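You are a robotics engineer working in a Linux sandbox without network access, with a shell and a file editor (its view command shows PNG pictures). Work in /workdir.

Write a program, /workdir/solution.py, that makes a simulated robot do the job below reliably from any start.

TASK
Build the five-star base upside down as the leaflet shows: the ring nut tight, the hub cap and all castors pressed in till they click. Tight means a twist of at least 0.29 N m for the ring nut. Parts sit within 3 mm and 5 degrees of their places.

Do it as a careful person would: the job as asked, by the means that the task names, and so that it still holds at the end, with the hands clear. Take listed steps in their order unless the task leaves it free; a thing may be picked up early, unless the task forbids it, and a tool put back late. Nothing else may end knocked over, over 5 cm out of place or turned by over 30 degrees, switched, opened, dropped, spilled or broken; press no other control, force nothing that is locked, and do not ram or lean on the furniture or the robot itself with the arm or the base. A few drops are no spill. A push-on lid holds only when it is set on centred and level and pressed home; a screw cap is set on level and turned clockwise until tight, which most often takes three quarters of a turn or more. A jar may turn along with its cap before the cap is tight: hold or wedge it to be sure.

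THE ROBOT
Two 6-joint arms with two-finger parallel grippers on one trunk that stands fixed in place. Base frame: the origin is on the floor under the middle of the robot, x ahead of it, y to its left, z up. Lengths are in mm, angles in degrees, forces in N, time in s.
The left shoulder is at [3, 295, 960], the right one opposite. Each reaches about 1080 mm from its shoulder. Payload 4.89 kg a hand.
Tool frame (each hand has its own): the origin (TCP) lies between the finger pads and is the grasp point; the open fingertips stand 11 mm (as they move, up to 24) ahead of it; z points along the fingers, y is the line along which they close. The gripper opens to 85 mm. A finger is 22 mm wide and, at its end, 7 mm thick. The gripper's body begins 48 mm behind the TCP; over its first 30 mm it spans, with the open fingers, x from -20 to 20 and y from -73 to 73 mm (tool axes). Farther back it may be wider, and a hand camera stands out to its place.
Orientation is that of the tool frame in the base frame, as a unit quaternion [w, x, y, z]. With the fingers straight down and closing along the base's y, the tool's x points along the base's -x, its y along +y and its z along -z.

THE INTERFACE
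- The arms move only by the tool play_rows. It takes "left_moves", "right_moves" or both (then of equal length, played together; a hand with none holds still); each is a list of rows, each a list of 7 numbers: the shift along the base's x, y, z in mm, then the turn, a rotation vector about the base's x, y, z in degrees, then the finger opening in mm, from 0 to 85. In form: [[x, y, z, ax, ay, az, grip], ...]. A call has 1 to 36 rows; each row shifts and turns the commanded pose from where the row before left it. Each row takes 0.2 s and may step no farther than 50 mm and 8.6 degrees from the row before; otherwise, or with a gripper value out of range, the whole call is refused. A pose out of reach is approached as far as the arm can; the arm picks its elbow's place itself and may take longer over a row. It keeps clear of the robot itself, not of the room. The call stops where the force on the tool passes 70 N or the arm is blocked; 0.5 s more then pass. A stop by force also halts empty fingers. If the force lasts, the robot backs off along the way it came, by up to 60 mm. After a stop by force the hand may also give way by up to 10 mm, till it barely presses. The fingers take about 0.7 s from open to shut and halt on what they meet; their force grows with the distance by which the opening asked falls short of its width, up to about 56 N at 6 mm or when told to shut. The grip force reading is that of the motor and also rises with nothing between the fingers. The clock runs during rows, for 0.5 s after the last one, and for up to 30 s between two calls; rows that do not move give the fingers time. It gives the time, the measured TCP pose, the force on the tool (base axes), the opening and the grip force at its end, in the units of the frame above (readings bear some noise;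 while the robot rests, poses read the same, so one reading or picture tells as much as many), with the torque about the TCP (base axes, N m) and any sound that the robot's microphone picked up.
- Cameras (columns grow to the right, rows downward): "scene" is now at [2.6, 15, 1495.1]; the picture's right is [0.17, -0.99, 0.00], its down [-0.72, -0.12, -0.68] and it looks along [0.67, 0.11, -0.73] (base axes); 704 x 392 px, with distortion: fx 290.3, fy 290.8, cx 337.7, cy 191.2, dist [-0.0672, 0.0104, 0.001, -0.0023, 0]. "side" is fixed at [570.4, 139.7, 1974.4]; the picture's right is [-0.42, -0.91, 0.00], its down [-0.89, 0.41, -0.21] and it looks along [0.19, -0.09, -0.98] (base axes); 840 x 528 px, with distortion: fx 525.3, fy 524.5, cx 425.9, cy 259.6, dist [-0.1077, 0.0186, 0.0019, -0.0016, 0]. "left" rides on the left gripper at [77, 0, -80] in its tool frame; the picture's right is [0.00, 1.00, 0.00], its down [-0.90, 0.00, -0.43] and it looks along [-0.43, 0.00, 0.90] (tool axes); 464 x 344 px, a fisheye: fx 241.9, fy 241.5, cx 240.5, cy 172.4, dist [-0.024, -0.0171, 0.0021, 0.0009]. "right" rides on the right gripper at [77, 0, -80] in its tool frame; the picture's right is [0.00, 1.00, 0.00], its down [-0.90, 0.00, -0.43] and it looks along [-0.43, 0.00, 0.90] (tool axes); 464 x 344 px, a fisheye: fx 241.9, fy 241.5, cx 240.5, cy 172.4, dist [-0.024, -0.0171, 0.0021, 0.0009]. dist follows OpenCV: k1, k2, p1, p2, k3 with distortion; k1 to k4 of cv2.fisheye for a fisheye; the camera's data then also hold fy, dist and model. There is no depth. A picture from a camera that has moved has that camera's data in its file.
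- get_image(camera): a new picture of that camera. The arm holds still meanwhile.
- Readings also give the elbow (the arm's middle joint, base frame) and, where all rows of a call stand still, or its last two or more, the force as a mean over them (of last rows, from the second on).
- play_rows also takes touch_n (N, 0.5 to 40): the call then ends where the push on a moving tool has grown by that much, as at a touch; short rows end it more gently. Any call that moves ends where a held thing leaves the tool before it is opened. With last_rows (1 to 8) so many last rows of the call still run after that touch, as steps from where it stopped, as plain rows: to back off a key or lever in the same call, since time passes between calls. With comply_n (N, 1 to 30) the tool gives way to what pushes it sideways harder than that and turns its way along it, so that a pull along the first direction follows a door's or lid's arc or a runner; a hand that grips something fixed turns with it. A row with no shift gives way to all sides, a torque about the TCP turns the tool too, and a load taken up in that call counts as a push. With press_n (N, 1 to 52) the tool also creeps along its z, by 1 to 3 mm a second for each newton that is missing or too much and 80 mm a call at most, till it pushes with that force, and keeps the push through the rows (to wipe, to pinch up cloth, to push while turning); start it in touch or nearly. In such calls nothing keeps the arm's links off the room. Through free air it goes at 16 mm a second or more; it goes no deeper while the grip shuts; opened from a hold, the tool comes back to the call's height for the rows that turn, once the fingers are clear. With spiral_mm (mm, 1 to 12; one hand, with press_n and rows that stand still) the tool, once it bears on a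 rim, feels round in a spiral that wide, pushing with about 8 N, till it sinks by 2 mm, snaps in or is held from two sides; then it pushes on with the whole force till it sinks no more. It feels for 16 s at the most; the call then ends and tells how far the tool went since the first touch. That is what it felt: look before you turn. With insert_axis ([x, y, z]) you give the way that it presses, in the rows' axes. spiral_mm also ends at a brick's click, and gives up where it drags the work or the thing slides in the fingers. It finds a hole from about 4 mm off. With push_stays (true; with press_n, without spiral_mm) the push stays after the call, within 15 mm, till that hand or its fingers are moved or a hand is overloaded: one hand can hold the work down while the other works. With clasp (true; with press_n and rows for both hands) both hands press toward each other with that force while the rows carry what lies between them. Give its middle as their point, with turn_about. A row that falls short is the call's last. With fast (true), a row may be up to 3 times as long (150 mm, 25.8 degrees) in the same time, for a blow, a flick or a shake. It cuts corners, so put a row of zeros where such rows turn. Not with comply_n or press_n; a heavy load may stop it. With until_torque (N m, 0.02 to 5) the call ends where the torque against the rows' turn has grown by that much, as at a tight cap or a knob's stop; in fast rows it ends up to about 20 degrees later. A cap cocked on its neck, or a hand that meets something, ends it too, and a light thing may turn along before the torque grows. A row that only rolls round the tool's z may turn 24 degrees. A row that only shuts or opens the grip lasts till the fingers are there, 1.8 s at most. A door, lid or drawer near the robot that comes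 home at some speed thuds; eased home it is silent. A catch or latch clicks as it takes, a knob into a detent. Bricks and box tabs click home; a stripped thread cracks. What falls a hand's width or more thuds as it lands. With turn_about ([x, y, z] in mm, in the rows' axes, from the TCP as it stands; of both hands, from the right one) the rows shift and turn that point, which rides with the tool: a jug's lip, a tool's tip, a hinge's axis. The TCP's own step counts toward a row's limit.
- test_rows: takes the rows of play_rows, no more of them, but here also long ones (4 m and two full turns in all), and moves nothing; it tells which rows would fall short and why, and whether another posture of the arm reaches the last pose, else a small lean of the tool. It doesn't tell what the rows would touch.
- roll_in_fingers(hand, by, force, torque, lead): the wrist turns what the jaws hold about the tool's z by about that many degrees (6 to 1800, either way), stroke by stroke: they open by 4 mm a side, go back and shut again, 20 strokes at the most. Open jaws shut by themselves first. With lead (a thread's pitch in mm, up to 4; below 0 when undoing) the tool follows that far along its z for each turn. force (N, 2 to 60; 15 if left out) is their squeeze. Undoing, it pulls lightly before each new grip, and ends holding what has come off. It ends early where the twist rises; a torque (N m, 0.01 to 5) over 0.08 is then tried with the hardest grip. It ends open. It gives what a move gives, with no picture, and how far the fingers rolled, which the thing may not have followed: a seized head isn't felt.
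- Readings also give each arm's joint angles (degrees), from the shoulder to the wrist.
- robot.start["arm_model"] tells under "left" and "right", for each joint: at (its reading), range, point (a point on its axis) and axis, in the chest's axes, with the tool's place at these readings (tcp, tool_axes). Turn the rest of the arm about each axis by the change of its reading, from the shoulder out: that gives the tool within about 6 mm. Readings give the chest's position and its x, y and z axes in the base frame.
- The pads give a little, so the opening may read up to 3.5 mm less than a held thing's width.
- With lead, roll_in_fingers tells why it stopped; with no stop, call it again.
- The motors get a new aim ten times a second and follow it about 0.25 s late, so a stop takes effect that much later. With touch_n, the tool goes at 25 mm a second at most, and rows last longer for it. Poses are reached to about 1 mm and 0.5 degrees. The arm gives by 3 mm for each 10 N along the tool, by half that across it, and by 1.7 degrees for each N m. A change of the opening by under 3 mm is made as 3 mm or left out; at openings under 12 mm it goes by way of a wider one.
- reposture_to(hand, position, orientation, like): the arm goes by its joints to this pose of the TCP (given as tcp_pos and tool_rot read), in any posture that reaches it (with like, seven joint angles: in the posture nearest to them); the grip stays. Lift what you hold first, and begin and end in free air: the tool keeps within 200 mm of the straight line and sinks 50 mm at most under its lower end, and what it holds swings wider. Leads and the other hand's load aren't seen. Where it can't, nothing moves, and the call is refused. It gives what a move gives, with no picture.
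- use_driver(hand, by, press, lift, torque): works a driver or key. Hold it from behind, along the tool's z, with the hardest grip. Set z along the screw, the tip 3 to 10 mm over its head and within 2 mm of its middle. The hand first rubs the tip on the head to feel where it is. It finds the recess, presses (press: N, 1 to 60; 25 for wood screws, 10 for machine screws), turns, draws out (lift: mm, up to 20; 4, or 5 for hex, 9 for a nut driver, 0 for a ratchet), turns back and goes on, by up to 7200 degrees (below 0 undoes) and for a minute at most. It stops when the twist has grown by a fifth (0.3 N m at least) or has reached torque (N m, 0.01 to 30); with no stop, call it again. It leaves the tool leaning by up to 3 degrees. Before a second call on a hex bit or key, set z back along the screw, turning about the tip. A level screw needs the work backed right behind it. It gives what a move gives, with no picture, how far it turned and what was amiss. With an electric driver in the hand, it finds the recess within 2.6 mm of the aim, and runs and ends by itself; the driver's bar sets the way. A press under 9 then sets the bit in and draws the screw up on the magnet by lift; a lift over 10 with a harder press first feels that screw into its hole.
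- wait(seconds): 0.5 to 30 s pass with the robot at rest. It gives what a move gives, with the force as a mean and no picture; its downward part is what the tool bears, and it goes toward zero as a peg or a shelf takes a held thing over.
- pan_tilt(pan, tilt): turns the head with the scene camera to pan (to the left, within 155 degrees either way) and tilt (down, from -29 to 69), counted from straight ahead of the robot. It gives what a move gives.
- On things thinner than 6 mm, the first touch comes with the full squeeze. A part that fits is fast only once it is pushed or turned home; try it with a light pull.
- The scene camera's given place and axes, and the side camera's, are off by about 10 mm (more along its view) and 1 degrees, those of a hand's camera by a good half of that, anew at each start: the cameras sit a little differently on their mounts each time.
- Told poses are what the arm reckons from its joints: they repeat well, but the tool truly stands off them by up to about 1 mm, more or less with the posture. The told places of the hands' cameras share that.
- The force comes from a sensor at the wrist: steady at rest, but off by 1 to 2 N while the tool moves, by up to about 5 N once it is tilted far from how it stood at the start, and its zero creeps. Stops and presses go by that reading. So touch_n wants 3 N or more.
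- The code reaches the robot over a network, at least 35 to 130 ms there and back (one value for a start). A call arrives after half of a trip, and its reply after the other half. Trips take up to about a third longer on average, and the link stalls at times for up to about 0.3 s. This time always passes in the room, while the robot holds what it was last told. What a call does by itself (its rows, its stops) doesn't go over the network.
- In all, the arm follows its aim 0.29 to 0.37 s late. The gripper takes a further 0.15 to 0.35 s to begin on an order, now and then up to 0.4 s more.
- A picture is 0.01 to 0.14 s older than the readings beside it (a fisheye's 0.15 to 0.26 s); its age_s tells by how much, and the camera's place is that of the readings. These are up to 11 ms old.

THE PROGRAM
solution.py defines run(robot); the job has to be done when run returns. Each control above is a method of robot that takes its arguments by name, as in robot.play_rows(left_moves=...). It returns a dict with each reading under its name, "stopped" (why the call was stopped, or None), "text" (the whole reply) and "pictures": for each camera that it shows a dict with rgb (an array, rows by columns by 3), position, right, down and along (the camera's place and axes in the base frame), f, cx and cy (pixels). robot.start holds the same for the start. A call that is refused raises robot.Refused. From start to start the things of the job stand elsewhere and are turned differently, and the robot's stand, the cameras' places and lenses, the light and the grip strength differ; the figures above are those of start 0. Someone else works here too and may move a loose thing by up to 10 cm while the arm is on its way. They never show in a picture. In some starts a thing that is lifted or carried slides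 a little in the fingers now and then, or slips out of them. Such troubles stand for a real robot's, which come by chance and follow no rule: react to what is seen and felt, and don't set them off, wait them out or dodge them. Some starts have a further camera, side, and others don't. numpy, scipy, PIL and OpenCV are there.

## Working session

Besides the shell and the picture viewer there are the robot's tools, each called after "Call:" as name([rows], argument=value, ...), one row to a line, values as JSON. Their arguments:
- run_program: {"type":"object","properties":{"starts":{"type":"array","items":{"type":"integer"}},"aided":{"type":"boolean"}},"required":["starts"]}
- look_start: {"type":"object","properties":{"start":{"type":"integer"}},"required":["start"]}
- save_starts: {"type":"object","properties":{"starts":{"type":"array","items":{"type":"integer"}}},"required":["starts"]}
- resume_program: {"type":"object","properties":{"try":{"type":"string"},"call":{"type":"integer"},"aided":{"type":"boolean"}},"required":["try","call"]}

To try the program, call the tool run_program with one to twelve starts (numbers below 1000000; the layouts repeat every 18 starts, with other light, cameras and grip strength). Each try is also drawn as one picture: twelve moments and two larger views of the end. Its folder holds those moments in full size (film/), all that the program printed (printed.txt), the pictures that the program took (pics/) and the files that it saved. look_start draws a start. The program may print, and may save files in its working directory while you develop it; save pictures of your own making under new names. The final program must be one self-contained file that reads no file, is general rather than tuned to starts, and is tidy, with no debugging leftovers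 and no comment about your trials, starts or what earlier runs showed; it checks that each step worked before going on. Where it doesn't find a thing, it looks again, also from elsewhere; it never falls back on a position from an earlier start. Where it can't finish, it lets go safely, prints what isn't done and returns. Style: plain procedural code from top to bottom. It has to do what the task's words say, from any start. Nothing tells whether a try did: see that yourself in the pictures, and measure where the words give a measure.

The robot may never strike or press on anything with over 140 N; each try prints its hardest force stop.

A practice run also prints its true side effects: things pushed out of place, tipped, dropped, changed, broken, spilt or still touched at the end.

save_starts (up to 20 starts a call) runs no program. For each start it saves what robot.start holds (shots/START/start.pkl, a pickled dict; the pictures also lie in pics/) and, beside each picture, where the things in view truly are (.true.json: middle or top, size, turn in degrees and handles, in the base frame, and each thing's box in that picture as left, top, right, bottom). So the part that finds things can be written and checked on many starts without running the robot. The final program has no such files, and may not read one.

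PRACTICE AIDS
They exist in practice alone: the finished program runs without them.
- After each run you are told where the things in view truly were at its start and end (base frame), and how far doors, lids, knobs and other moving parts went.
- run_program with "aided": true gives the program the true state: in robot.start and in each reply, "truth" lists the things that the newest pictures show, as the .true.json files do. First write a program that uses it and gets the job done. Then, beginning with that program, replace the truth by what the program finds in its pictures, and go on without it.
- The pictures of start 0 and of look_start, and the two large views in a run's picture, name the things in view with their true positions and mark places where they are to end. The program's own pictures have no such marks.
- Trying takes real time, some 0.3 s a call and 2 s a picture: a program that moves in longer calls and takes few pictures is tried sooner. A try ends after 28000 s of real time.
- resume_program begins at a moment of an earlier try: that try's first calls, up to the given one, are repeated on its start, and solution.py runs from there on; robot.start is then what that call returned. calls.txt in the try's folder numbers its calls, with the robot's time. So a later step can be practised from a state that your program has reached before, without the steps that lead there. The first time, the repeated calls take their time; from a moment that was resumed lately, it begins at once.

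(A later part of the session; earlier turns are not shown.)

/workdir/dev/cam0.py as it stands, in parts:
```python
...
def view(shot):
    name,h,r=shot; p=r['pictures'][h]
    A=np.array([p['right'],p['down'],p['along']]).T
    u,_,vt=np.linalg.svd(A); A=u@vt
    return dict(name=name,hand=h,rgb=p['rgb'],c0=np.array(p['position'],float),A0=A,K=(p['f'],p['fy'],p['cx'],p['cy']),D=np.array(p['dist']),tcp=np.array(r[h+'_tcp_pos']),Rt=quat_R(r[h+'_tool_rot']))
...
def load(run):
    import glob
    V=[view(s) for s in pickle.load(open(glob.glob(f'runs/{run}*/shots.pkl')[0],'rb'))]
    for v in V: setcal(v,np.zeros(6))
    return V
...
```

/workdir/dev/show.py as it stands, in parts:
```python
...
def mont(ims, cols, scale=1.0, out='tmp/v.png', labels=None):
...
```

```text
both right err 0.5 0.1 t=2.0 [ 677.5 -330.   959.8] rv [0.  0.1 0. ] F [0.0, -0.4, 0.0] M [0.05, 0.0, 0.02] w 85.2 gf 0.0 stop None
both left err 0.4 0.1 t=4.1 [866.7 329.7 959.9] rv [0.  0.1 0. ] F [0.2, 0.1, 0.0] M [-0.02, 0.04, 0.0] w 85.2 gf 0.1 stop None
both right err 0.7 0.1 t=4.1 [ 866.4 -329.7  960. ] rv [0.  0.1 0. ] F [-0.2, -0.2, -0.9] M [0.0, -0.03, 0.0] w 85.2 gf 0.0 stop None
both left err 1.0 0.1 t=6.6 [867.4 650.9 960.3] rv [-0.1  0.   0. ] F [-1.1, 0.0, 0.7] M [0.02, -0.15, 0.0] w 85.2 gf 0.1 stop None
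both right err 0.6 0.0 t=6.6 [854.6 -50.4 959.8] rv [0. 0. 0.] F [0.1, -0.6, -0.3] M [0.09, 0.0, 0.01] w 85.2 gf 0.0 stop None
both left err 0.5 0.0 t=8.8 [676.6 649.8 960.3] rv [0. 0. 0.] F [0.9, 0.0, 0.6] M [0.03, 0.11, -0.01] w 85.2 gf 0.1 stop None
both right err 1.3 0.3 t=8.8 [678.1 -50.1 960.7] rv [ 0.1 -0.2  0. ] F [-0.1, 0.3, 0.0] M [-0.03, 0.0, 0.0] w 85.2 gf 0.0 stop None
42.74009609222412
lean 0
both right err 1.7 0.3 t=11.5 [862.9 133.9 857.8] rv [  8.7 -28.6  34.2] F [-0.9, -0.6, -1.0] M [0.1, -0.17, 0.03] w 85.2 gf 0.1 stop None
lean 20
both right err 0.9 0.2 t=13.8 [853.7 185.4 858.9] rv [  9.7 -30.3 -42.4] F [-1.1, 0.4, -1.5] M [-0.06, -0.29, 0.01] w 85.2 gf 0.0 stop None
lean 15
both right err 1.1 0.3 t=16.2 [870.7 138.8 865.2] rv [  7.5 -23.7  34.3] F [-0.2, 0.1, -1.3] M [0.03, -0.08, 0.0] w 85.2 gf 0.1 stop None
lean 20
both right err 0.6 0.3 t=18.6 [907.2 106.6 858.4] rv [ 10.9 -35.2 110.1] F [-0.6, -0.6, -0.9] M [0.12, -0.09, -0.02] w 85.2 gf 0.1 stop None
both left err 0.2 0.0 t=21.4 [677.2 499.9 960. ] rv [0. 0. 0.] F [-0.1, 0.3, -0.3] M [0.0, -0.02, -0.01] w 85.2 gf 0.0 stop None
both right err 0.7 0.3 t=21.4 [ 677.1 -250.4  959.4] rv [0.1 0.2 0.1] F [0.3, 0.2, -0.6] M [-0.04, 0.06, -0.01] w 85.2 gf 0.0 stop None
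lean 0
both left err 0.4 0.3 t=23.8 [854.3 188.9 858.6] rv [ -3.7 -29.6 -14.6] F [0.4, -0.6, 1.4] M [0.11, 0.14, 0.06] w 85.2 gf 0.1 stop None
lean 0
both left err 0.7 0.5 t=26.1 [917.8 212.7 872.2] rv [-11.1 -11.1 -89.3] F [0.7, 0.5, -0.8] M [-0.07, 0.09, -0.02] w 85.2 gf 0.2 stop None
lean 0
both left err 0.4 0.3 t=28.5 [897.1 177.8 878.5] rv [ -0.8  -4.7 -15.1] F [-0.3, 0.4, 0.6] M [-0.04, -0.04, -0.01] w 85.2 gf 0.0 stop None
lean 0
both left err 0.5 0.2 t=30.9 [897.4 136.8 873. ] rv [  7.6 -13.1  59.5] F [-1.2, 0.3, 0.5] M [-0.06, -0.12, -0.05] w 85.2 gf 0.2 stop None
121.51826572418213

start 10: the program ran to its end; ended at 30 s after 29 calls; force stops 0; side effects: none; picture: runs/007_start10/film.png
truly, at the start (base frame, mm): star base hub middle [779.0, 202.0, 777.0], turned -80.0 degrees; star base leg middle [668.0, 801.0, 764.0], turned 0.0 degrees; castor bush middle [662.0, 25.0, 753.0], turned -37.0 degrees; star base leg middle [668.0, 739.0, 764.0], turned 0.0 degrees; castor bush middle [692.0, -187.0, 762.0], turned 32.0 degrees; star base leg middle [668.0, 677.0, 764.0], turned 0.0 degrees; castor bush middle [550.0, -85.0, 753.0], turned -27.0 degrees; star base leg middle [668.0, 615.0, 764.0], turned 0.0 degrees; castor bush middle [832.0, -308.0, 762.0], turned 93.0 degrees; star base leg middle [668.0, 553.0, 764.0], turned 0.0 degrees; castor bush middle [737.0, -330.0, 762.0], turned 178.0 degrees; clamp plate middle [904.0, 805.0, 758.0], turned -127.0 degrees; soft tread castor middle [603.0, 5.0, 763.0], turned -29.0 degrees; soft tread castor middle [746.0, -49.0, 771.0], turned 158.0 degrees; soft tread castor middle [581.0, -357.0, 766.0], turned -96.0 degrees; soft tread castor middle [824.0, 9.0, 762.0],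 turned -132.0 degrees
truly, at the end (base frame, mm): star base hub middle [779.0, 202.0, 777.0], turned -80.0 degrees; star base leg middle [668.0, 801.0, 764.0], turned 0.0 degrees; castor bush middle [662.0, 25.0, 753.0], turned -37.0 degrees; star base leg middle [668.0, 739.0, 764.0], turned 0.0 degrees; castor bush middle [692.0, -187.0, 762.0], turned 32.0 degrees; star base leg middle [668.0, 677.0, 764.0], turned 0.0 degrees; castor bush middle [550.0, -85.0, 753.0], turned -27.0 degrees; star base leg middle [668.0, 615.0, 764.0], turned 0.0 degrees; castor bush middle [832.0, -308.0, 762.0], turned 93.0 degrees; star base leg middle [668.0, 553.0, 764.0], turned 0.0 degrees; castor bush middle [737.0, -330.0, 762.0], turned 178.0 degrees; clamp plate middle [904.0, 805.0, 758.0], turned -127.0 degrees; soft tread castor middle [603.0, 5.0, 763.0], turned -29.0 degrees; soft tread castor middle [746.0, -49.0, 771.0], turned 158.0 degrees; soft tread castor middle [581.0, -357.0, 766.0], turned -96.0 degrees; soft tread castor middle [824.0, 9.0, 762.0], turned -132.0 degrees
 err 0.5 0.0 t=2.0 [676.9 329.8 959.5] rv [0. 0. 0.] F [-0.9, 1.2, 0.6] M [-0.18, -0.13, 0.0] w 85.3 gf 0.0 stop None
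both right err 0.6 0.0 t=2.0 [ 676.7 -329.9  959.5] rv [0. 0. 0.] F [-0.2, 0.7, 0.0] M [-0.1, -0.04, -0.02] w 85.3 gf 0.0 stop None
both left err 0.4 0.0 t=4.0 [866.8 329.9 960.3] rv [0. 0. 0.] F [-1.2, 0.8, 1.4] M [-0.13, -0.17, -0.01] w 85.3 gf 0.1 stop None
both right err 0.5 0.0 t=4.0 [ 866.6 -329.7  960.2] rv [0. 0. 0.] F [0.3, -0.3, -0.5] M [0.02, 0.04, 0.0] w 85.3 gf 0.1 stop None
both left err 1.0 0.0 t=6.3 [866.7 650.9 959.9] rv [0. 0. 0.] F [-1.1, 0.3, 0.9] M [-0.05, -0.16, 0.0] w 85.3 gf 0.1 stop None
both right err 0.7 0.0 t=6.3 [855.1 -50.2 960.7] rv [0. 0. 0.] F [0.3, 0.8, -0.4] M [-0.12, 0.03, 0.01] w 85.3 gf 0.1 stop None
both left err 1.2 0.1 t=8.3 [677.9 649.3 959.8] rv [0.1 0.  0. ] F [-0.8, 1.2, 0.8] M [-0.17, -0.1, -0.01] w 85.3 gf 0.1 stop None
both right err 0.5 0.1 t=8.3 [677.5 -50.1 960.1] rv [ 0.  -0.1  0. ] F [1.0, 0.2, -0.6] M [-0.02, 0.14, 0.0] w 85.3 gf 0.0 stop None
31.80820369720459
lean 0
both right err 0.7 0.1 t=10.6 [724.7 163.9 858.8] rv [  8.9 -28.6  34.1] F [-0.6, 0.4, -0.1] M [-0.03, -0.13, -0.07] w 85.3 gf 0.1 stop None
lean 5
both right err 0.8 0.2 t=12.9 [735.4 228.6 867.6] rv [ -2.2 -21.1 -40.5] F [0.1, 0.0, 0.8] M [0.01, 0.03, -0.01] w 85.3 gf 0.1 stop None
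lean 0
both right err 0.8 0.3 t=15.2 [752.8 183.6 876.1] rv [ 3.1 -9.1 35. ] F [0.0, 1.1, -1.1] M [-0.13, -0.01, -0.01] w 85.3 gf 0.1 stop None
lean 5
both right err 0.6 0.3 t=17.4 [789.8 150.4 867.3] rv [ 17.4 -19.1 109.3] F [-0.7, 0.7, -2.0] M [0.02, -0.07, -0.04] w 85.3 gf 0.1 stop None
both left err 0.8 0.1 t=20.9 [676.3 500.3 960.2] rv [0.1 0.  0. ] F [-0.8, 0.8, 0.9] M [-0.13, -0.09, 0.01] w 85.3 gf 0.0 stop None
both right err 0.8 0.4 t=20.9 [ 677.  -249.2  960.2] rv [-0.1  0.3  0.1] F [-0.1, 1.0, -1.1] M [-0.15, -0.01, 0.0] w 85.3 gf 0.1 stop None
lean 0
both left err 0.6 0.2 t=23.0 [716.2 219.  859. ] rv [ -4.1 -29.4 -14.6] F [-1.0, 0.4, 0.1] M [-0.04, -0.08, -0.03] w 85.3 gf 0.0 stop None
lean 0
both left err 0.4 0.1 t=25.3 [778.8 242.2 872.4] rv [-11.4 -11.5 -89.6] F [-0.8, 1.1, 0.1] M [-0.16, -0.1, 0.02] w 85.3 gf 0.0 stop None
lean 0
both left err 0.6 0.3 t=27.6 [758.4 207.7 878. ] rv [ -0.7  -4.3 -15.1] F [-0.8, 1.0, 0.8] M [-0.14, -0.09, -0.02] w 85.3 gf 0.1 stop None
lean 0
both left err 0.7 0.2 t=29.9 [759.1 167.6 872.7] rv [  7.6 -13.4  59.7] F [-1.4, 0.5, 0.6] M [-0.08, -0.16, -0.06] w 85.3 gf 0.0 stop None
91.41059017181396

start 11: the program ran to its end; ended at 30 s after 29 calls; force stops 0; side effects: none; picture: runs/007_start11/film.png
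truly, at the start (base frame, mm): star base hub middle [918.0, 152.0, 777.0], turned -75.0 degrees; star base leg middle [809.0, 730.0, 764.0], turned 0.0 degrees; castor bush middle [730.0, -139.0, 762.0], turned 65.0 degrees; star base leg middle [809.0, 668.0, 764.0], turned 0.0 degrees; castor bush middle [898.0, -91.0, 753.0], turned -105.0 degrees; star base leg middle [809.0, 606.0, 764.0], turned 0.0 degrees; castor bush middle [707.0, -197.0, 753.0], turned 67.0 degrees; star base leg middle [809.0, 544.0, 764.0], turned 0.0 degrees; castor bush middle [808.0, -317.0, 762.0], turned -104.0 degrees; star base leg middle [809.0, 482.0, 764.0], turned 0.0 degrees; castor bush middle [735.0, -432.0, 750.0], turned -165.0 degrees; clamp plate middle [1020.0, 688.0, 758.0], turned -90.0 degrees; soft tread castor middle [800.0, -49.0, 762.0], turned 22.0 degrees; soft tread castor middle [831.0, -121.0, 771.0], turned -117.0 degrees; soft tread castor middle [823.0, -418.0, 768.0], turned 57.0 degrees; soft tread castor middle [971.0, -73.0, 762.0], turned 125.0 degrees
truly, at the end (base frame, mm): star base hub middle [918.0, 152.0, 777.0], turned -75.0 degrees; star base leg middle [809.0, 730.0, 764.0], turned 0.0 degrees; castor bush middle [730.0, -139.0, 762.0], turned 65.0 degrees; star base leg middle [809.0, 668.0, 764.0], turned 0.0 degrees; castor bush middle [898.0, -91.0, 753.0], turned -105.0 degrees; star base leg middle [809.0, 606.0, 764.0], turned 0.0 degrees; castor bush middle [707.0, -197.0, 753.0], turned 67.0 degrees; star base leg middle [809.0, 544.0, 764.0], turned 0.0 degrees; castor bush middle [808.0, -317.0, 762.0], turned -104.0 degrees; star base leg middle [809.0, 482.0, 764.0], turned 0.0 degrees; castor bush middle [735.0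, -432.0, 750.0], turned -165.0 degrees; clamp plate middle [1020.0, 688.0, 758.0], turned -90.0 degrees; soft tread castor middle [800.0, -49.0, 762.0], turned 22.0 degrees; soft tread castor middle [831.0, -121.0, 771.0], turned -117.0 degrees; soft tread castor middle [823.0, -418.0, 768.0], turned 57.0 degrees; soft tread castor middle [971.0, -73.0, 762.0], turned 125.0 degrees
1 t=1.7 [677.2 330.5 959.5] rv [-0.1  0.   0. ] F [-0.2, 0.2, 0.0] M [-0.04, -0.04, 0.01] w 85.3 gf 0.1 stop None
both right err 0.6 0.2 t=1.7 [ 677.5 -330.1  959.7] rv [ 0.1 -0.1  0. ] F [0.3, 0.1, -0.3] M [0.0, 0.04, 0.02] w 85.3 gf 0.0 stop None
both left err 0.7 0.0 t=3.6 [866.8 329.4 959.8] rv [0. 0. 0.] F [-0.6, -0.2, -0.3] M [0.02, -0.12, 0.01] w 85.3 gf 0.0 stop None
both right err 1.1 0.1 t=3.6 [ 865.9 -329.9  960. ] rv [0.  0.1 0. ] F [0.3, 0.3, -0.6] M [-0.03, 0.02, 0.02] w 85.3 gf 0.0 stop None
both left err 0.7 0.0 t=5.8 [866.6 650.2 960.5] rv [0. 0. 0.] F [-0.5, 0.5, 0.1] M [-0.07, -0.07, 0.02] w 85.3 gf 0.1 stop None
both right err 0.5 0.2 t=5.8 [855.2 -49.5 960.1] rv [ 0.   0.1 -0.1] F [0.2, 0.3, 0.0] M [-0.04, 0.02, 0.01] w 85.3 gf 0.0 stop None
both left err 0.7 0.1 t=7.7 [677.  649.3 959.9] rv [ 0.  -0.1  0. ] F [-0.2, 0.1, 0.5] M [0.0, -0.03, 0.02] w 85.3 gf 0.2 stop None
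both right err 0.5 0.1 t=7.7 [677.2 -50.4 959.9] rv [0.  0.1 0. ] F [0.2, 0.3, 0.0] M [-0.02, 0.02, 0.01] w 85.3 gf 0.0 stop None
28.956012964248657
lean 0
both right err 0.7 0.3 t=9.8 [864.7 114.1 859.2] rv [  8.8 -28.8  34.1] F [0.8, 0.6, -1.2] M [-0.02, 0.01, -0.01] w 85.3 gf 0.0 stop None
lean 20
both right err 0.3 0.2 t=12.0 [852.6 165.2 858.3] rv [  9.6 -30.8 -42. ] F [0.7, 0.7, -2.0] M [-0.13, -0.06, -0.1] w 85.3 gf 0.1 stop None
lean 10
both right err 0.4 0.4 t=14.2 [877.8 124.  868.9] rv [  5.7 -18.7  34.4] F [0.3, 0.4, -1.2] M [-0.02, -0.02, -0.01] w 85.3 gf 0.0 stop None
lean 20
both right err 0.5 0.5 t=16.4 [907.1  87.7 858.5] rv [ 10.3 -35.3 110.6] F [0.9, -0.2, -0.2] M [0.05, 0.1, 0.1] w 85.3 gf 0.1 stop None
both left err 1.1 0.0 t=19.7 [677.1 501.1 960.2] rv [0. 0. 0.] F [-0.1, 0.2, 0.3] M [-0.02, -0.02, 0.0] w 85.3 gf 0.1 stop None
both right err 1.2 0.2 t=19.7 [ 677.2 -248.9  960.4] rv [ 0.1 -0.1 -0.1] F [0.1, 0.2, 0.0] M [-0.03, 0.01, 0.01] w 85.3 gf 0.0 stop None
lean 0
both left err 1.4 0.3 t=22.9 [854.9 167.6 858.7] rv [ -3.7 -29.4 -14.4] F [1.8, 0.8, -0.9] M [-0.14, 0.16, -0.07] w 85.3 gf 0.0 stop None
lean 0
both left err 0.3 0.4 t=25.1 [918.2 192.2 872.6] rv [-11.4 -11.2 -89.9] F [-0.5, -0.1, 0.5] M [0.03, -0.07, 0.01] w 85.3 gf 0.0 stop None
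lean 0
both left err 0.4 0.2 t=27.3 [896.5 157.7 878. ] rv [ -0.7  -4.6 -14.8] F [0.3, 0.6, -0.1] M [-0.09, 0.04, 0.01] w 85.3 gf 0.0 stop None
lean 0
both left err 0.3 0.3 t=29.5 [897.9 117.1 872.5] rv [  7.5 -13.   59.9] F [0.9, 0.2, -0.5] M [-0.03, 0.09, 0.04] w 85.3 gf 0.1 stop None
106.67751598358154
```

```bash
cd /workdir; ls runs; for d in runs/*; do [ -f $d/shots.pkl ] && echo $d $(stat -c %y $d/solution.py | cut -c12-19) $(stat -c %y $d/shots.pkl | cut -c12-19) $(tail -1 $d/printed.txt | cut -c1-8); done; cut -c1-130 runs/*_start11/printed.txt
```

```text
002_start1
003_start0
004_start0
005_start0
006_start0
007_start0
007_start1
007_start10
007_start11
007_start2
007_start3
007_start4
007_start5
007_start6
007_start7
007_start8
007_start9
runs/004_start0 23:43:42 23:45:53 bush t=4
runs/005_start0 23:49:51 23:57:36 464.1185
runs/006_start0 00:15:11 00:27:19 TRU
runs/007_start0 00:29:41 00:31:26 104.2920
runs/007_start1 00:30:45 00:32:36 110.4837
runs/007_start10 00:32:16 00:33:48 91.41059
runs/007_start11 00:29:42 00:31:29 106.6775
runs/007_start2 00:32:15 00:33:48 92.31563
runs/007_start3 00:30:43 00:32:38 114.8761
runs/007_start4 00:29:41 00:31:35 112.3413
runs/007_start5 00:32:15 00:33:47 91.89066
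runs/007_start6 00:30:43 00:32:35 110.8468
runs/007_start7 00:29:42 00:31:27 104.6872
runs/007_start8 00:32:09 00:33:38 88.45136
runs/007_start9 00:30:45 00:32:47 121.5182
both left err 0.7 0.1 t=1.7 [677.2 330.5 959.5] rv [-0.1  0.   0. ] F [-0.2, 0.2, 0.0] M [-0.04, -0.04, 0.01] w 85.3 gf 0.1 stop N
both right err 0.6 0.2 t=1.7 [ 677.5 -330.1  959.7] rv [ 0.1 -0.1  0. ] F [0.3, 0.1, -0.3] M [0.0, 0.04, 0.02] w 85.3 gf 0.0 stop 
both left err 0.7 0.0 t=3.6 [866.8 329.4 959.8] rv [0. 0. 0.] F [-0.6, -0.2, -0.3] M [0.02, -0.12, 0.01] w 85.3 gf 0.0 stop None
both right err 1.1 0.1 t=3.6 [ 865.9 -329.9  960. ] rv [0.  0.1 0. ] F [0.3, 0.3, -0.6] M [-0.03, 0.02, 0.02] w 85.3 gf 0.0 stop N
both left err 0.7 0.0 t=5.8 [866.6 650.2 960.5] rv [0. 0. 0.] F [-0.5, 0.5, 0.1] M [-0.07, -0.07, 0.02] w 85.3 gf 0.1 stop None
both right err 0.5 0.2 t=5.8 [855.2 -49.5 960.1] rv [ 0.   0.1 -0.1] F [0.2, 0.3, 0.0] M [-0.04, 0.02, 0.01] w 85.3 gf 0.0 stop No
both left err 0.7 0.1 t=7.7 [677.  649.3 959.9] rv [ 0.  -0.1  0. ] F [-0.2, 0.1, 0.5] M [0.0, -0.03, 0.02] w 85.3 gf 0.2 stop Non
both right err 0.5 0.1 t=7.7 [677.2 -50.4 959.9] rv [0.  0.1 0. ] F [0.2, 0.3, 0.0] M [-0.02, 0.02, 0.01] w 85.3 gf 0.0 stop None
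28.956012964248657
lean 0
both right err 0.7 0.3 t=9.8 [864.7 114.1 859.2] rv [  8.8 -28.8  34.1] F [0.8, 0.6, -1.2] M [-0.02, 0.01, -0.01] w 85.3 gf 0.0 st
lean 20
both right err 0.3 0.2 t=12.0 [852.6 165.2 858.3] rv [  9.6 -30.8 -42. ] F [0.7, 0.7, -2.0] M [-0.13, -0.06, -0.1] w 85.3 gf 0.1 s
lean 10
both right err 0.4 0.4 t=14.2 [877.8 124.  868.9] rv [  5.7 -18.7  34.4] F [0.3, 0.4, -1.2] M [-0.02, -0.02, -0.01] w 85.3 gf 0.0 
lean 20
both right err 0.5 0.5 t=16.4 [907.1  87.7 858.5] rv [ 10.3 -35.3 110.6] F [0.9, -0.2, -0.2] M [0.05, 0.1, 0.1] w 85.3 gf 0.1 stop
both left err 1.1 0.0 t=19.7 [677.1 501.1 960.2] rv [0. 0. 0.] F [-0.1, 0.2, 0.3] M [-0.02, -0.02, 0.0] w 85.3 gf 0.1 stop None
both right err 1.2 0.2 t=19.7 [ 677.2 -248.9  960.4] rv [ 0.1 -0.1 -0.1] F [0.1, 0.2, 0.0] M [-0.03, 0.01, 0.01] w 85.3 gf 0.0 sto
lean 0
both left err 1.4 0.3 t=22.9 [854.9 167.6 858.7] rv [ -3.7 -29.4 -14.4] F [1.8, 0.8, -0.9] M [-0.14, 0.16, -0.07] w 85.3 gf 0.0 st
lean 0
both left err 0.3 0.4 t=25.1 [918.2 192.2 872.6] rv [-11.4 -11.2 -89.9] F [-0.5, -0.1, 0.5] M [0.03, -0.07, 0.01] w 85.3 gf 0.0 st
lean 0
both left err 0.4 0.2 t=27.3 [896.5 157.7 878. ] rv [ -0.7  -4.6 -14.8] F [0.3, 0.6, -0.1] M [-0.09, 0.04, 0.01] w 85.3 gf 0.0 sto
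lean 0
both left err 0.3 0.3 t=29.5 [897.9 117.1 872.5] rv [  7.5 -13.   59.9] F [0.9, 0.2, -0.5] M [-0.03, 0.09, 0.04] w 85.3 gf 0.1 sto
106.67751598358154
```

```bash
cd /workdir; ls; ls dev runs tmp | head -100; cat dev/base0.py
```

```text
dev
pics
runs
shots
solution.py
start0
tmp
dev:
base0.py
cam0.py
e1.py
e2.py
e3.py
e4.py
show.py

runs:
002_start1
003_start0
004_start0
005_start0
006_start0
007_start0
007_start1
007_start10
007_start11
007_start2
007_start3
007_start4
007_start5
007_start6
007_start7
007_start8
007_start9

tmp:
c1.py
c2.py
c3.py
c4.py
c5.py
c6.py
c7.py
cal005.pkl
m0.png
m1.png
m2.png
mont.py
tr.py
v.png
import numpy as np, cv2, pickle, os, time, sys
from scipy.spatial.transform import Rotation as Rot

def quat_R(q): return Rot.from_quat([q[1], q[2], q[3], q[0]]).as_matrix()
def Rz(a): return Rot.from_euler('z', a, degrees=True).as_matrix()
def Ry(a): return Rot.from_euler('y', a, degrees=True).as_matrix()
def Rx(a): return Rot.from_euler('x', a, degrees=True).as_matrix()
DOWN = np.diag([-1., 1., -1.])
CAM_P = np.array([77., 0, -80.])
CAM_R = np.array([[0,1,0],[-0.9028,0,-0.4302],[-0.4302,0,0.9028]]).T
S = {}
def note(r):
    S['last'] = r
    return r
def pose(h):
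    r = S['last']
    return np.array(r[h+'_tcp_pos'], float), quat_R(r[h+'_tool_rot'])
def brief(h, r, tag=''):
    p, R = pose(h)
    print(tag, 't=%.1f' % r['t'], np.round(p,1), 'rv', np.round(Rot.from_matrix(R@DOWN.T).as_rotvec(degrees=True),1), 'F', r[h+'_ft_force'], 'M', r[h+'_moment'], 'w', r[h+'_gripper_width'], 'gf', r[h+'_gripper_force'], 'stop', r['stopped'], flush=True)
def rows_to(p0, R0, p, R, grip, step=45, astep=8):
    d = np.asarray(p, float) - p0
    rv = Rot.from_matrix(R @ R0.T).as_rotvec(degrees=True)
    n = int(max(1, np.ceil(np.linalg.norm(d)/step), np.ceil(np.linalg.norm(rv)/astep)))
    return [[*map(float, d/n), *map(float, rv/n), float(grip)] for _ in range(n)]
def play(robot, h, rows, **kw):
    r = None
    for i in range(0, len(rows), 36):
        r = note(robot.play_rows(**{h+'_moves': rows[i:i+36]}, **kw))
        if r['stopped']: break
    return r
def move(robot, h, p, R, grip=85, step=45, tag='', **kw):
    p0, R0 = pose(h)
    r = play(robot, h, rows_to(p0, R0, p, R, grip, step), **kw)
    brief(h, r, tag or 'move')
    return r
def cam_pose(target, dist, tilt, yaw=0):
    """tool pose whose camera looks at target from dist; tilt = angle of view from straight down"""
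    R = Rz(yaw) @ Ry(25.48 - tilt) @ DOWN
    along = R @ CAM_R[:, 2]
    c = np.asarray(target, float) - dist*along
    return c - R @ CAM_P, R
SHOTS = []
def shot(robot, h, name):
    r = robot.get_image(camera=h)
    SHOTS.append((name, h, dict(S['last'], **r)))
    return r
def dump(name='shots.pkl'):
    pickle.dump(SHOTS, open(name, 'wb'))

def ik(h, p, R, q6ref=0):
    """joint angles of the start posture family; None if out of reach"""
    s = 1 if h == 'left' else -1
    w = np.asarray(p, float) - 242*R[:, 2] - np.array([60, 420*s, 960.])
    r = np.hypot(w[0], w[1])
    if r < 200: return None
    az = np.arctan2(w[1], w[0]) + s*np.arcsin(134/r)
    e = np.array([np.cos(az), np.sin(az), 0]); n = np.array([-np.sin(az), np.cos(az), 0])
    z = R[:, 2]
    a5 = np.cross(z, n); sn = np.linalg.norm(a5)
    if sn < 1e-3: return None
    a5 = a5/sn
    u = w - 100*a5
    d = np.hypot(u@e, u[2])
    return dict(d=d, sin5=sn, a5=a5, az=np.degrees(az))
def reach(h, p, R):
    k = ik(h, p, R)
    return k is not None and k['d'] < 812
def settle(robot, h, grip=85, n=2):
    return play(robot, h, [[0,0,0,0,0,0,grip]]*n)
def go(robot, h, p, R, grip=85, step=45, tag='', still=2, **kw):
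    p0, R0 = pose(h)
    r = play(robot, h, rows_to(p0, R0, p, R, grip, step) + [[0,0,0,0,0,0,float(grip)]]*still, **kw)
    p1, R1 = pose(h)
    brief(h, r, (tag or 'go') + ' err %.1f %.1f' % (np.linalg.norm(p1-p), np.degrees(Rot.from_matrix(R1@R.T).magnitude())))
    return r
def tip(w): return 11 + np.sqrt(57.15**2 - (w/2-5.1)**2) - 43.2
def extra(r):
    keep=[l for l in r['text'].split('\n') if not l.startswith(('left_','right_','chest','head','t:','stopped','left joints','right joints'))]
    if keep: print('     TEXT', ' | '.join(keep)[:500], flush=True)
def grip(robot,h,w,n=1,tag='grip'):
    r=play(robot,h,[[0,0,0,0,0,0,w]]*n); brief(h,r,tag); extra(r); return r
def rel(robot,h,d,w,step=45,still=0,tag='rel',**kw):
    n=int(max(1,np.ceil(np.linalg.norm(d)/step)))
    r=play(robot,h,[[*map(float,np.array(d)/n),0,0,0,w]]*n+[[0,0,0,0,0,0,w]]*still,**kw); brief(h,r,tag); extra(r); return r
def tool(yaw,tilt=0): return Rz(yaw)@Ry(-tilt)@DOWN
def via(robot,h,pts,w,still=2,tag='via'):
    p0,R0=pose(h); rows=[]
    for p,R in pts:
        rows+=rows_to(p0,R0,p,R,w); p0,R0=np.array(p,float),R
    r=play(robot,h,rows+[[0,0,0,0,0,0,w]]*still); brief(h,r,tag); extra(r); return r
def truth(r,*names):
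    for t in r.get('truth',[]):
        if any(n in t['name'] for n in names): print('     TRUE',t['name'],t['centre'],t['yaw'],t['tilt'])
def both(robot, L, R, w=85, step=70, astep=16, still=2, tag='both'):
    rows={}
    for h,T in (('left',L),('right',R)):
        if T is not None:
            p0,R0=pose(h); d=np.array(T[0],float)-p0; rv=Rot.from_matrix(T[1]@R0.T).as_rotvec(degrees=True)
            rows[h]=(d,rv)
    n=int(max(max(np.ceil(np.linalg.norm(d)/step),np.ceil(np.linalg.norm(rv)/astep),1) for d,rv in rows.values()))
    r=note(robot.play_rows(fast=True,**{h+'_moves':[[*map(float,d/n),*map(float,rv/n),w]]*n+[[0,0,0,0,0,0,w]]*still for h,(d,rv) in rows.items()}))
    for h,T in (('left',L),('right',R)):
        if T is not None:
            p1,R1=pose(h); brief(h,r,'%s %s err %.1f %.1f'%(tag,h,np.linalg.norm(p1-T[0]),np.degrees(Rot.from_matrix(R1@T[1].T).magnitude())))
    extra(r)
    return r
```

```bash
cd /workdir; cat dev/cam0.py; cat dev/show.py; cat dev/e3.py; cat dev/e4.py
```

```text
import os; os.environ["OMP_NUM_THREADS"]=os.environ["OPENBLAS_NUM_THREADS"]="1"
import sys; sys.path.insert(0,'dev')
from base0 import *
from show import mont
from scipy.optimize import least_squares
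def view(shot):
    name,h,r=shot; p=r['pictures'][h]
    A=np.array([p['right'],p['down'],p['along']]).T
    u,_,vt=np.linalg.svd(A); A=u@vt
    return dict(name=name,hand=h,rgb=p['rgb'],c0=np.array(p['position'],float),A0=A,K=(p['f'],p['fy'],p['cx'],p['cy']),D=np.array(p['dist']),tcp=np.array(r[h+'_tcp_pos']),Rt=quat_R(r[h+'_tool_rot']))
def setcal(v,m):
    v['c']=v['c0']+v['A0']@m[:3]; v['A']=v['A0']@Rot.from_rotvec(np.radians(m[3:6])).as_matrix()
def proj(v,P):
    q=(np.asarray(P,float)-v['c'])@v['A']
    r=np.hypot(q[...,0],q[...,1])+1e-9; t=np.arctan2(r,q[...,2]); t2=t*t; D=v['D']
    s=t*(1+t2*(D[0]+t2*(D[1]+t2*(D[2]+t2*D[3]))))/r
    return np.stack([v['K'][0]*q[...,0]*s+v['K'][2],v['K'][1]*q[...,1]*s+v['K'][3]],-1)
def rays(v,uv):
    uv=np.asarray(uv,float); x=(uv[...,0]-v['K'][2])/v['K'][0]; y=(uv[...,1]-v['K'][3])/v['K'][1]
    r=np.hypot(x,y)+1e-9; t=r.copy(); D=v['D']
    for _ in range(8):
        t2=t*t; t=r/(1+t2*(D[0]+t2*(D[1]+t2*(D[2]+t2*D[3]))))
    return np.stack([x/r*np.sin(t),y/r*np.sin(t),np.cos(t)],-1)@v['A'].T
def onplane(v,uv,z):
    d=rays(v,uv); return v['c']+d*((z-v['c'][2])/d[...,2])[...,None]
def rect(v,o,ex,ey,w,h,res):
    X,Y=np.meshgrid((np.arange(w)-(w-1)/2)*res,(np.arange(h)-(h-1)/2)*res)
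    P=np.asarray(o,float)+X[...,None]*np.asarray(ex,float)+Y[...,None]*np.asarray(ey,float)
    uv=proj(v,P).astype(np.float32)
    return cv2.remap(v['rgb'],uv[...,0],uv[...,1],cv2.INTER_CUBIC),uv
def top(v,o,half,res):
    n=int(2*half/res)
    return rect(v,o,[0,-1,0],[-1,0,0],n,n,res)
def load(run):
    import glob
    V=[view(s) for s in pickle.load(open(glob.glob(f'runs/{run}*/shots.pkl')[0],'rb'))]
    for v in V: setcal(v,np.zeros(6))
    return V
np.set_printoptions(suppress=True,linewidth=200)
def gn(f,x,scale,iters=6,eps=1e-3):
    x=np.array(x,float)
    for _ in range(iters):
        r=f(x); J=np.stack([(f(x+eps*e)-r)/eps for e in np.eye(len(x))],1)
        w=1/(1+(r/scale)**2)
        x=x-np.linalg.solve((J*w[:,None]).T@J+1e-6*np.eye(len(x)),J.T@(w*r))
    return x
def lum(v):
    if 'L' not in v: v['L']=cv2.GaussianBlur(v['rgb'].astype(np.float32).mean(2),(0,0),0.6)
    return v['L']
def seek(v,P,Q,reach,sign):
    a=proj(v,P); n=proj(v,Q)-a   # Q: points offset in +side direction
    return a,n
def edges(v,P,T,side,reach,sign,img=None):
    a=proj(v,P); t=proj(v,P+0.1*T)-a; n=np.stack([-t[:,1],t[:,0]],1); n/=np.linalg.norm(n,axis=1)[:,None]
    n*=np.sign(((proj(v,P+0.1*side)-a)*n).sum(1))[:,None]
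    s=np.arange(-reach-1,reach+1.01,0.25)
    uv=(a[:,None]+s[None,:,None]*n[:,None]).astype(np.float32)
    I=cv2.remap(lum(v) if img is None else img,uv[...,0],uv[...,1],cv2.INTER_CUBIC)
    g=(I[:,4:]-I[:,:-4]); g=g*sign if sign else abs(g); s=s[2:-2]
    k=g[:,1:-1].argmax(1)+1; i=np.arange(len(k))
    d=s[k]+0.25*0.5*(g[i,k-1]-g[i,k+1])/np.minimum(g[i,k-1]+g[i,k+1]-2*g[i,k],-1e-6)
    ok=(g[i,k]>6)&(abs(d)<reach)
    return a+d[:,None]*n,n,ok
th=np.linspace(0,2*np.pi,72,endpoint=False); U=np.stack([np.cos(th),np.sin(th),0*th],1); TT=np.stack([-np.sin(th),np.cos(th),0*th],1); Z=np.array([0,0,1.])

def pin(v,o,half,res,gam=0.7):
    d=np.array(o,float)-v['c']; d/=np.linalg.norm(d); ex=np.cross(d,[0,0,1.]); ex/=np.linalg.norm(ex); ey=np.cross(d,ex)
    n=int(2*half/res); im=rect(v,o,ex,ey,n,n,res)[0]
    return (255*(im/255.)**gam).astype(np.uint8)
def grid(im,res,step=10,gam=1):
    im=(255*(im/255.)**gam).astype(np.uint8); h,w=im.shape[:2]; o=im.copy()
    for k in range(-30,31):
        x=int(round((w-1)/2+k*step/res)); y=int(round((h-1)/2+k*step/res)); col=(255,0,0) if k==0 else (0,255,255)
        cv2.line(o,(x,0),(x,h),col,1); cv2.line(o,(0,y),(w,y),col,1)
    return (im*0.7+o*0.3).astype(np.uint8)
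def okmask(uv):
    u,w=uv[...,0],uv[...,1]
    return (u>6)&(u<458)&(w>6)&(w<338)&(np.hypot(u-240,w-172)<235)&~((w>205)&((u<175)|(u>310)))
def fitcircle(W,c,r,sg,mask=None,rcs=(5,4,3,2,2),minz=0.5,chan=None):
    x=np.r_[c,r].astype(float)
    for rc in rcs:
        obs=[]
        for v in W:
            a,n,ok=edges(v,x[:3]+x[3]*U,TT,U,rc,sg,None if chan is None else cv2.GaussianBlur(v['rgb'].astype(np.float32)@np.float32(chan),(0,0),.6)); d=v['c']-x[:3]
            obs.append((a,n,ok&okmask(a)&(d[2]>minz*np.linalg.norm(d))&(True if mask is None else mask)))
        res=lambda x: np.concatenate([((proj(v,x[:3]+x[3]*U)-a)*n).sum(1)[ok] for v,(a,n,ok) in zip(W,obs)])
        x=gn(res,x,rc/4,3)
    r=res(x); return x.round(2),np.median(abs(r)).round(2),len(r)
import sys, pickle, numpy as np, cv2, glob
from PIL import Image
def mont(ims, cols, scale=1.0, out='tmp/v.png', labels=None):
    ims=[cv2.resize(i,None,fx=scale,fy=scale,interpolation=cv2.INTER_CUBIC) if scale!=1 else i.copy() for i in ims]
    H=max(i.shape[0] for i in ims); W=max(i.shape[1] for i in ims)
    o=[]
    for k,i in enumerate(ims):
        if i.ndim==2: i=np.dstack([i]*3)
        c=np.zeros((H,W,3),np.uint8); c[:i.shape[0],:i.shape[1]]=np.clip(i,0,255)
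        cv2.putText(c,str(labels[k] if labels else k),(4,16),0,0.55,(255,255,0),1,cv2.LINE_AA)
        o.append(c)
    while len(o)%cols: o.append(np.zeros((H,W,3),np.uint8))
    Image.fromarray(np.vstack([np.hstack(o[i:i+cols]) for i in range(0,len(o),cols)])).save(out)
if __name__=='__main__':
    run=sys.argv[1]; cols=int(sys.argv[2]); sc=float(sys.argv[3])
    fs=sorted(glob.glob(f'runs/{run}*/pics/*.png'))
    fs=[f for f in fs if not f.split('/')[-1].startswith('000')]
    if len(sys.argv)>4:
        idx=[int(a) for a in sys.argv[4:]]
        fs=[f for f in fs if int(f.split('/')[-1].split('_')[0]) in idx]
    mont([np.array(Image.open(f).convert('RGB')) for f in fs],cols,sc,labels=[f.split('/')[-1][:-4] for f in fs])
def run(robot):
    note(robot.start); h='left'; A=np.array
    via(robot,h,[([851.7,80.8,900],DOWN),([851.7,80.8,808],DOWN)],60)
    grip(robot,h,0); rel(robot,h,[0,0,15],0,still=3,tag='hub lifted')
    via(robot,h,[([760,110,823],DOWN)],0,still=0)
    rel(robot,h,[0,0,-20],0,touch_n=4); grip(robot,h,60); p,_=pose(h); c=A([p[0],p[1],0])
    rel(robot,h,[-20,0,80],60,still=2); r=shot(robot,h,'hub'); truth(r,'hub')
    p,R=cam_pose([760,110,770],300,55,60); go(robot,'right',p+[0,-60,0],R)
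    for k,(ang,dr,dt,dy) in enumerate([(83.5,0,0,0),(-60.5,1,0,0),(11.5,0,1,0),(-132.5,0,2,0),(155.5,0,0,2)]):
        y=411.3+62*k; gx=637.8+62
        p,R=pose(h)
        pts=[([p[0],p[1],880],R)]
        if k==4: pts.append(([730,300,880],tool(-60)))
        via(robot,h,pts+[([gx,y,880],DOWN),([gx,y,782],DOWN)],48,still=1)
        grip(robot,h,0); p0,_=pose(h)
        rel(robot,h,[0,0,70],0,still=3,tag='leg lifted')
        if k==0: shot(robot,h,'held')
        e=Rz(ang)@A([1.,0,0]); f=Rz(ang)@A([0,1.,0]); R=tool(ang+dy)
        q=c+e*(35+dr)+f*dt+Rz(ang+dy)@A([p0[0]-637.8,p0[1]-y,0])
        via(robot,h,[([gx,y,870],DOWN),([(gx+q[0])/2,(y+q[1])/2,870],tool(ang/2)),(q+[0,0,870],R),(q+[0,0,800],R)],0)
        if k==0: shot(robot,h,'hover'); shot(robot,'right','hover')
        r=rel(robot,h,[0,0,-26],0,step=3,touch_n=5,tag='leg %d down'%k)
        if pose(h)[0][2]>781:
            r=play(robot,h,[[0,0,0,0,0,0,0]]*3,press_n=10,spiral_mm=4); brief(h,r,'spiral'); extra(r)
        grip(robot,h,48); rel(robot,h,[0,0,60],48,still=2)
        r=shot(robot,'right','after'); truth(r,'hub','leg')
    dump()
def run(robot):
    note(robot.start); t0=time.time()
    hub=[t for t in robot.start['truth'] if 'hub' in t['name']][0]['centre']
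    for L,R in (((677,330),(677,-330)),((867,330),(867,-330)),((867,650),(855,-50)),((677,650),(677,-50))):
        both(robot,([*L,960],DOWN),([*R,960],DOWN))
        shot(robot,'left','survey'); shot(robot,'right','survey')
    print(time.time()-t0)
    H=[hub[0],hub[1],770]
    for h,views in (('right',[(35,55),(-40,45),(35,35),(110,45)]),('left',[(-15,55),(-90,40),(-15,30),(60,40)])):
        for yaw,tilt in views:
            az=np.degrees(np.arctan2(H[1]-(420 if h=='left' else -420),H[0]-60))
            for lean in range(0,50,5):
                R=Rz(az)@Ry(-lean)@Rz(yaw-az)@Ry(25.48-tilt)@DOWN
                p=np.array(H)-210*(R@CAM_R[:,2])-R@CAM_P
                if reach(h,p,R): break
            print('lean',lean)
            both(robot,*(((p,R),None) if h=='left' else (None,(p,R))))
            shot(robot,h,'hub')
        if h=='right': both(robot,([677,500,960],DOWN),([677,-250,960],DOWN),still=0)
    dump(); print(time.time()-t0)
```

View /workdir/start0/pics/000_side.png

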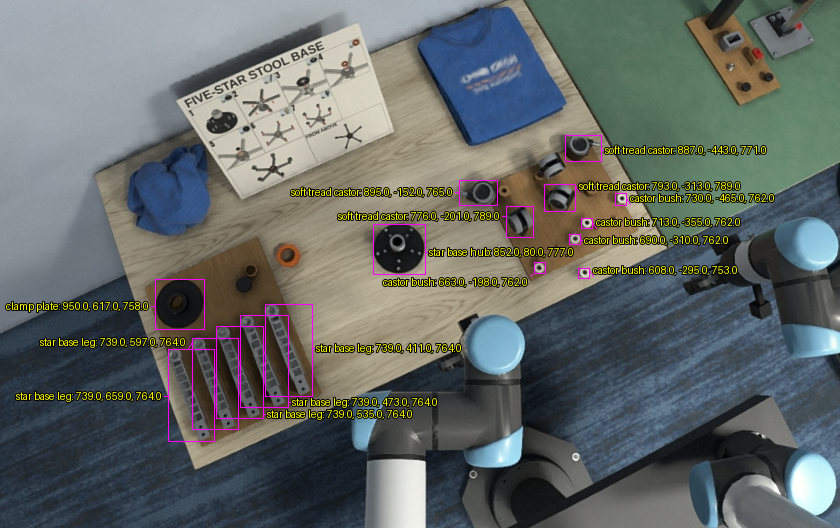

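```bash
cd /workdir; cat > tmp/s1.py <<'E'
import sys; sys.path.insert(0,'dev')
from cam0 import *
V=load('007_start'+sys.argv[1]+'/..'+'/007_start'+sys.argv[1]) if False else [view(s) for s in pickle.load(open(f'runs/007_start{sys.argv[1]}/shots.pkl','rb'))]
mont([v['rgb'] for v in V],4,1.0,labels=[v['name']+v['hand']+str(v['tcp'].round()) for v in V])
E
python3 tmp/s1.py 0
```

```text
(no output)
```

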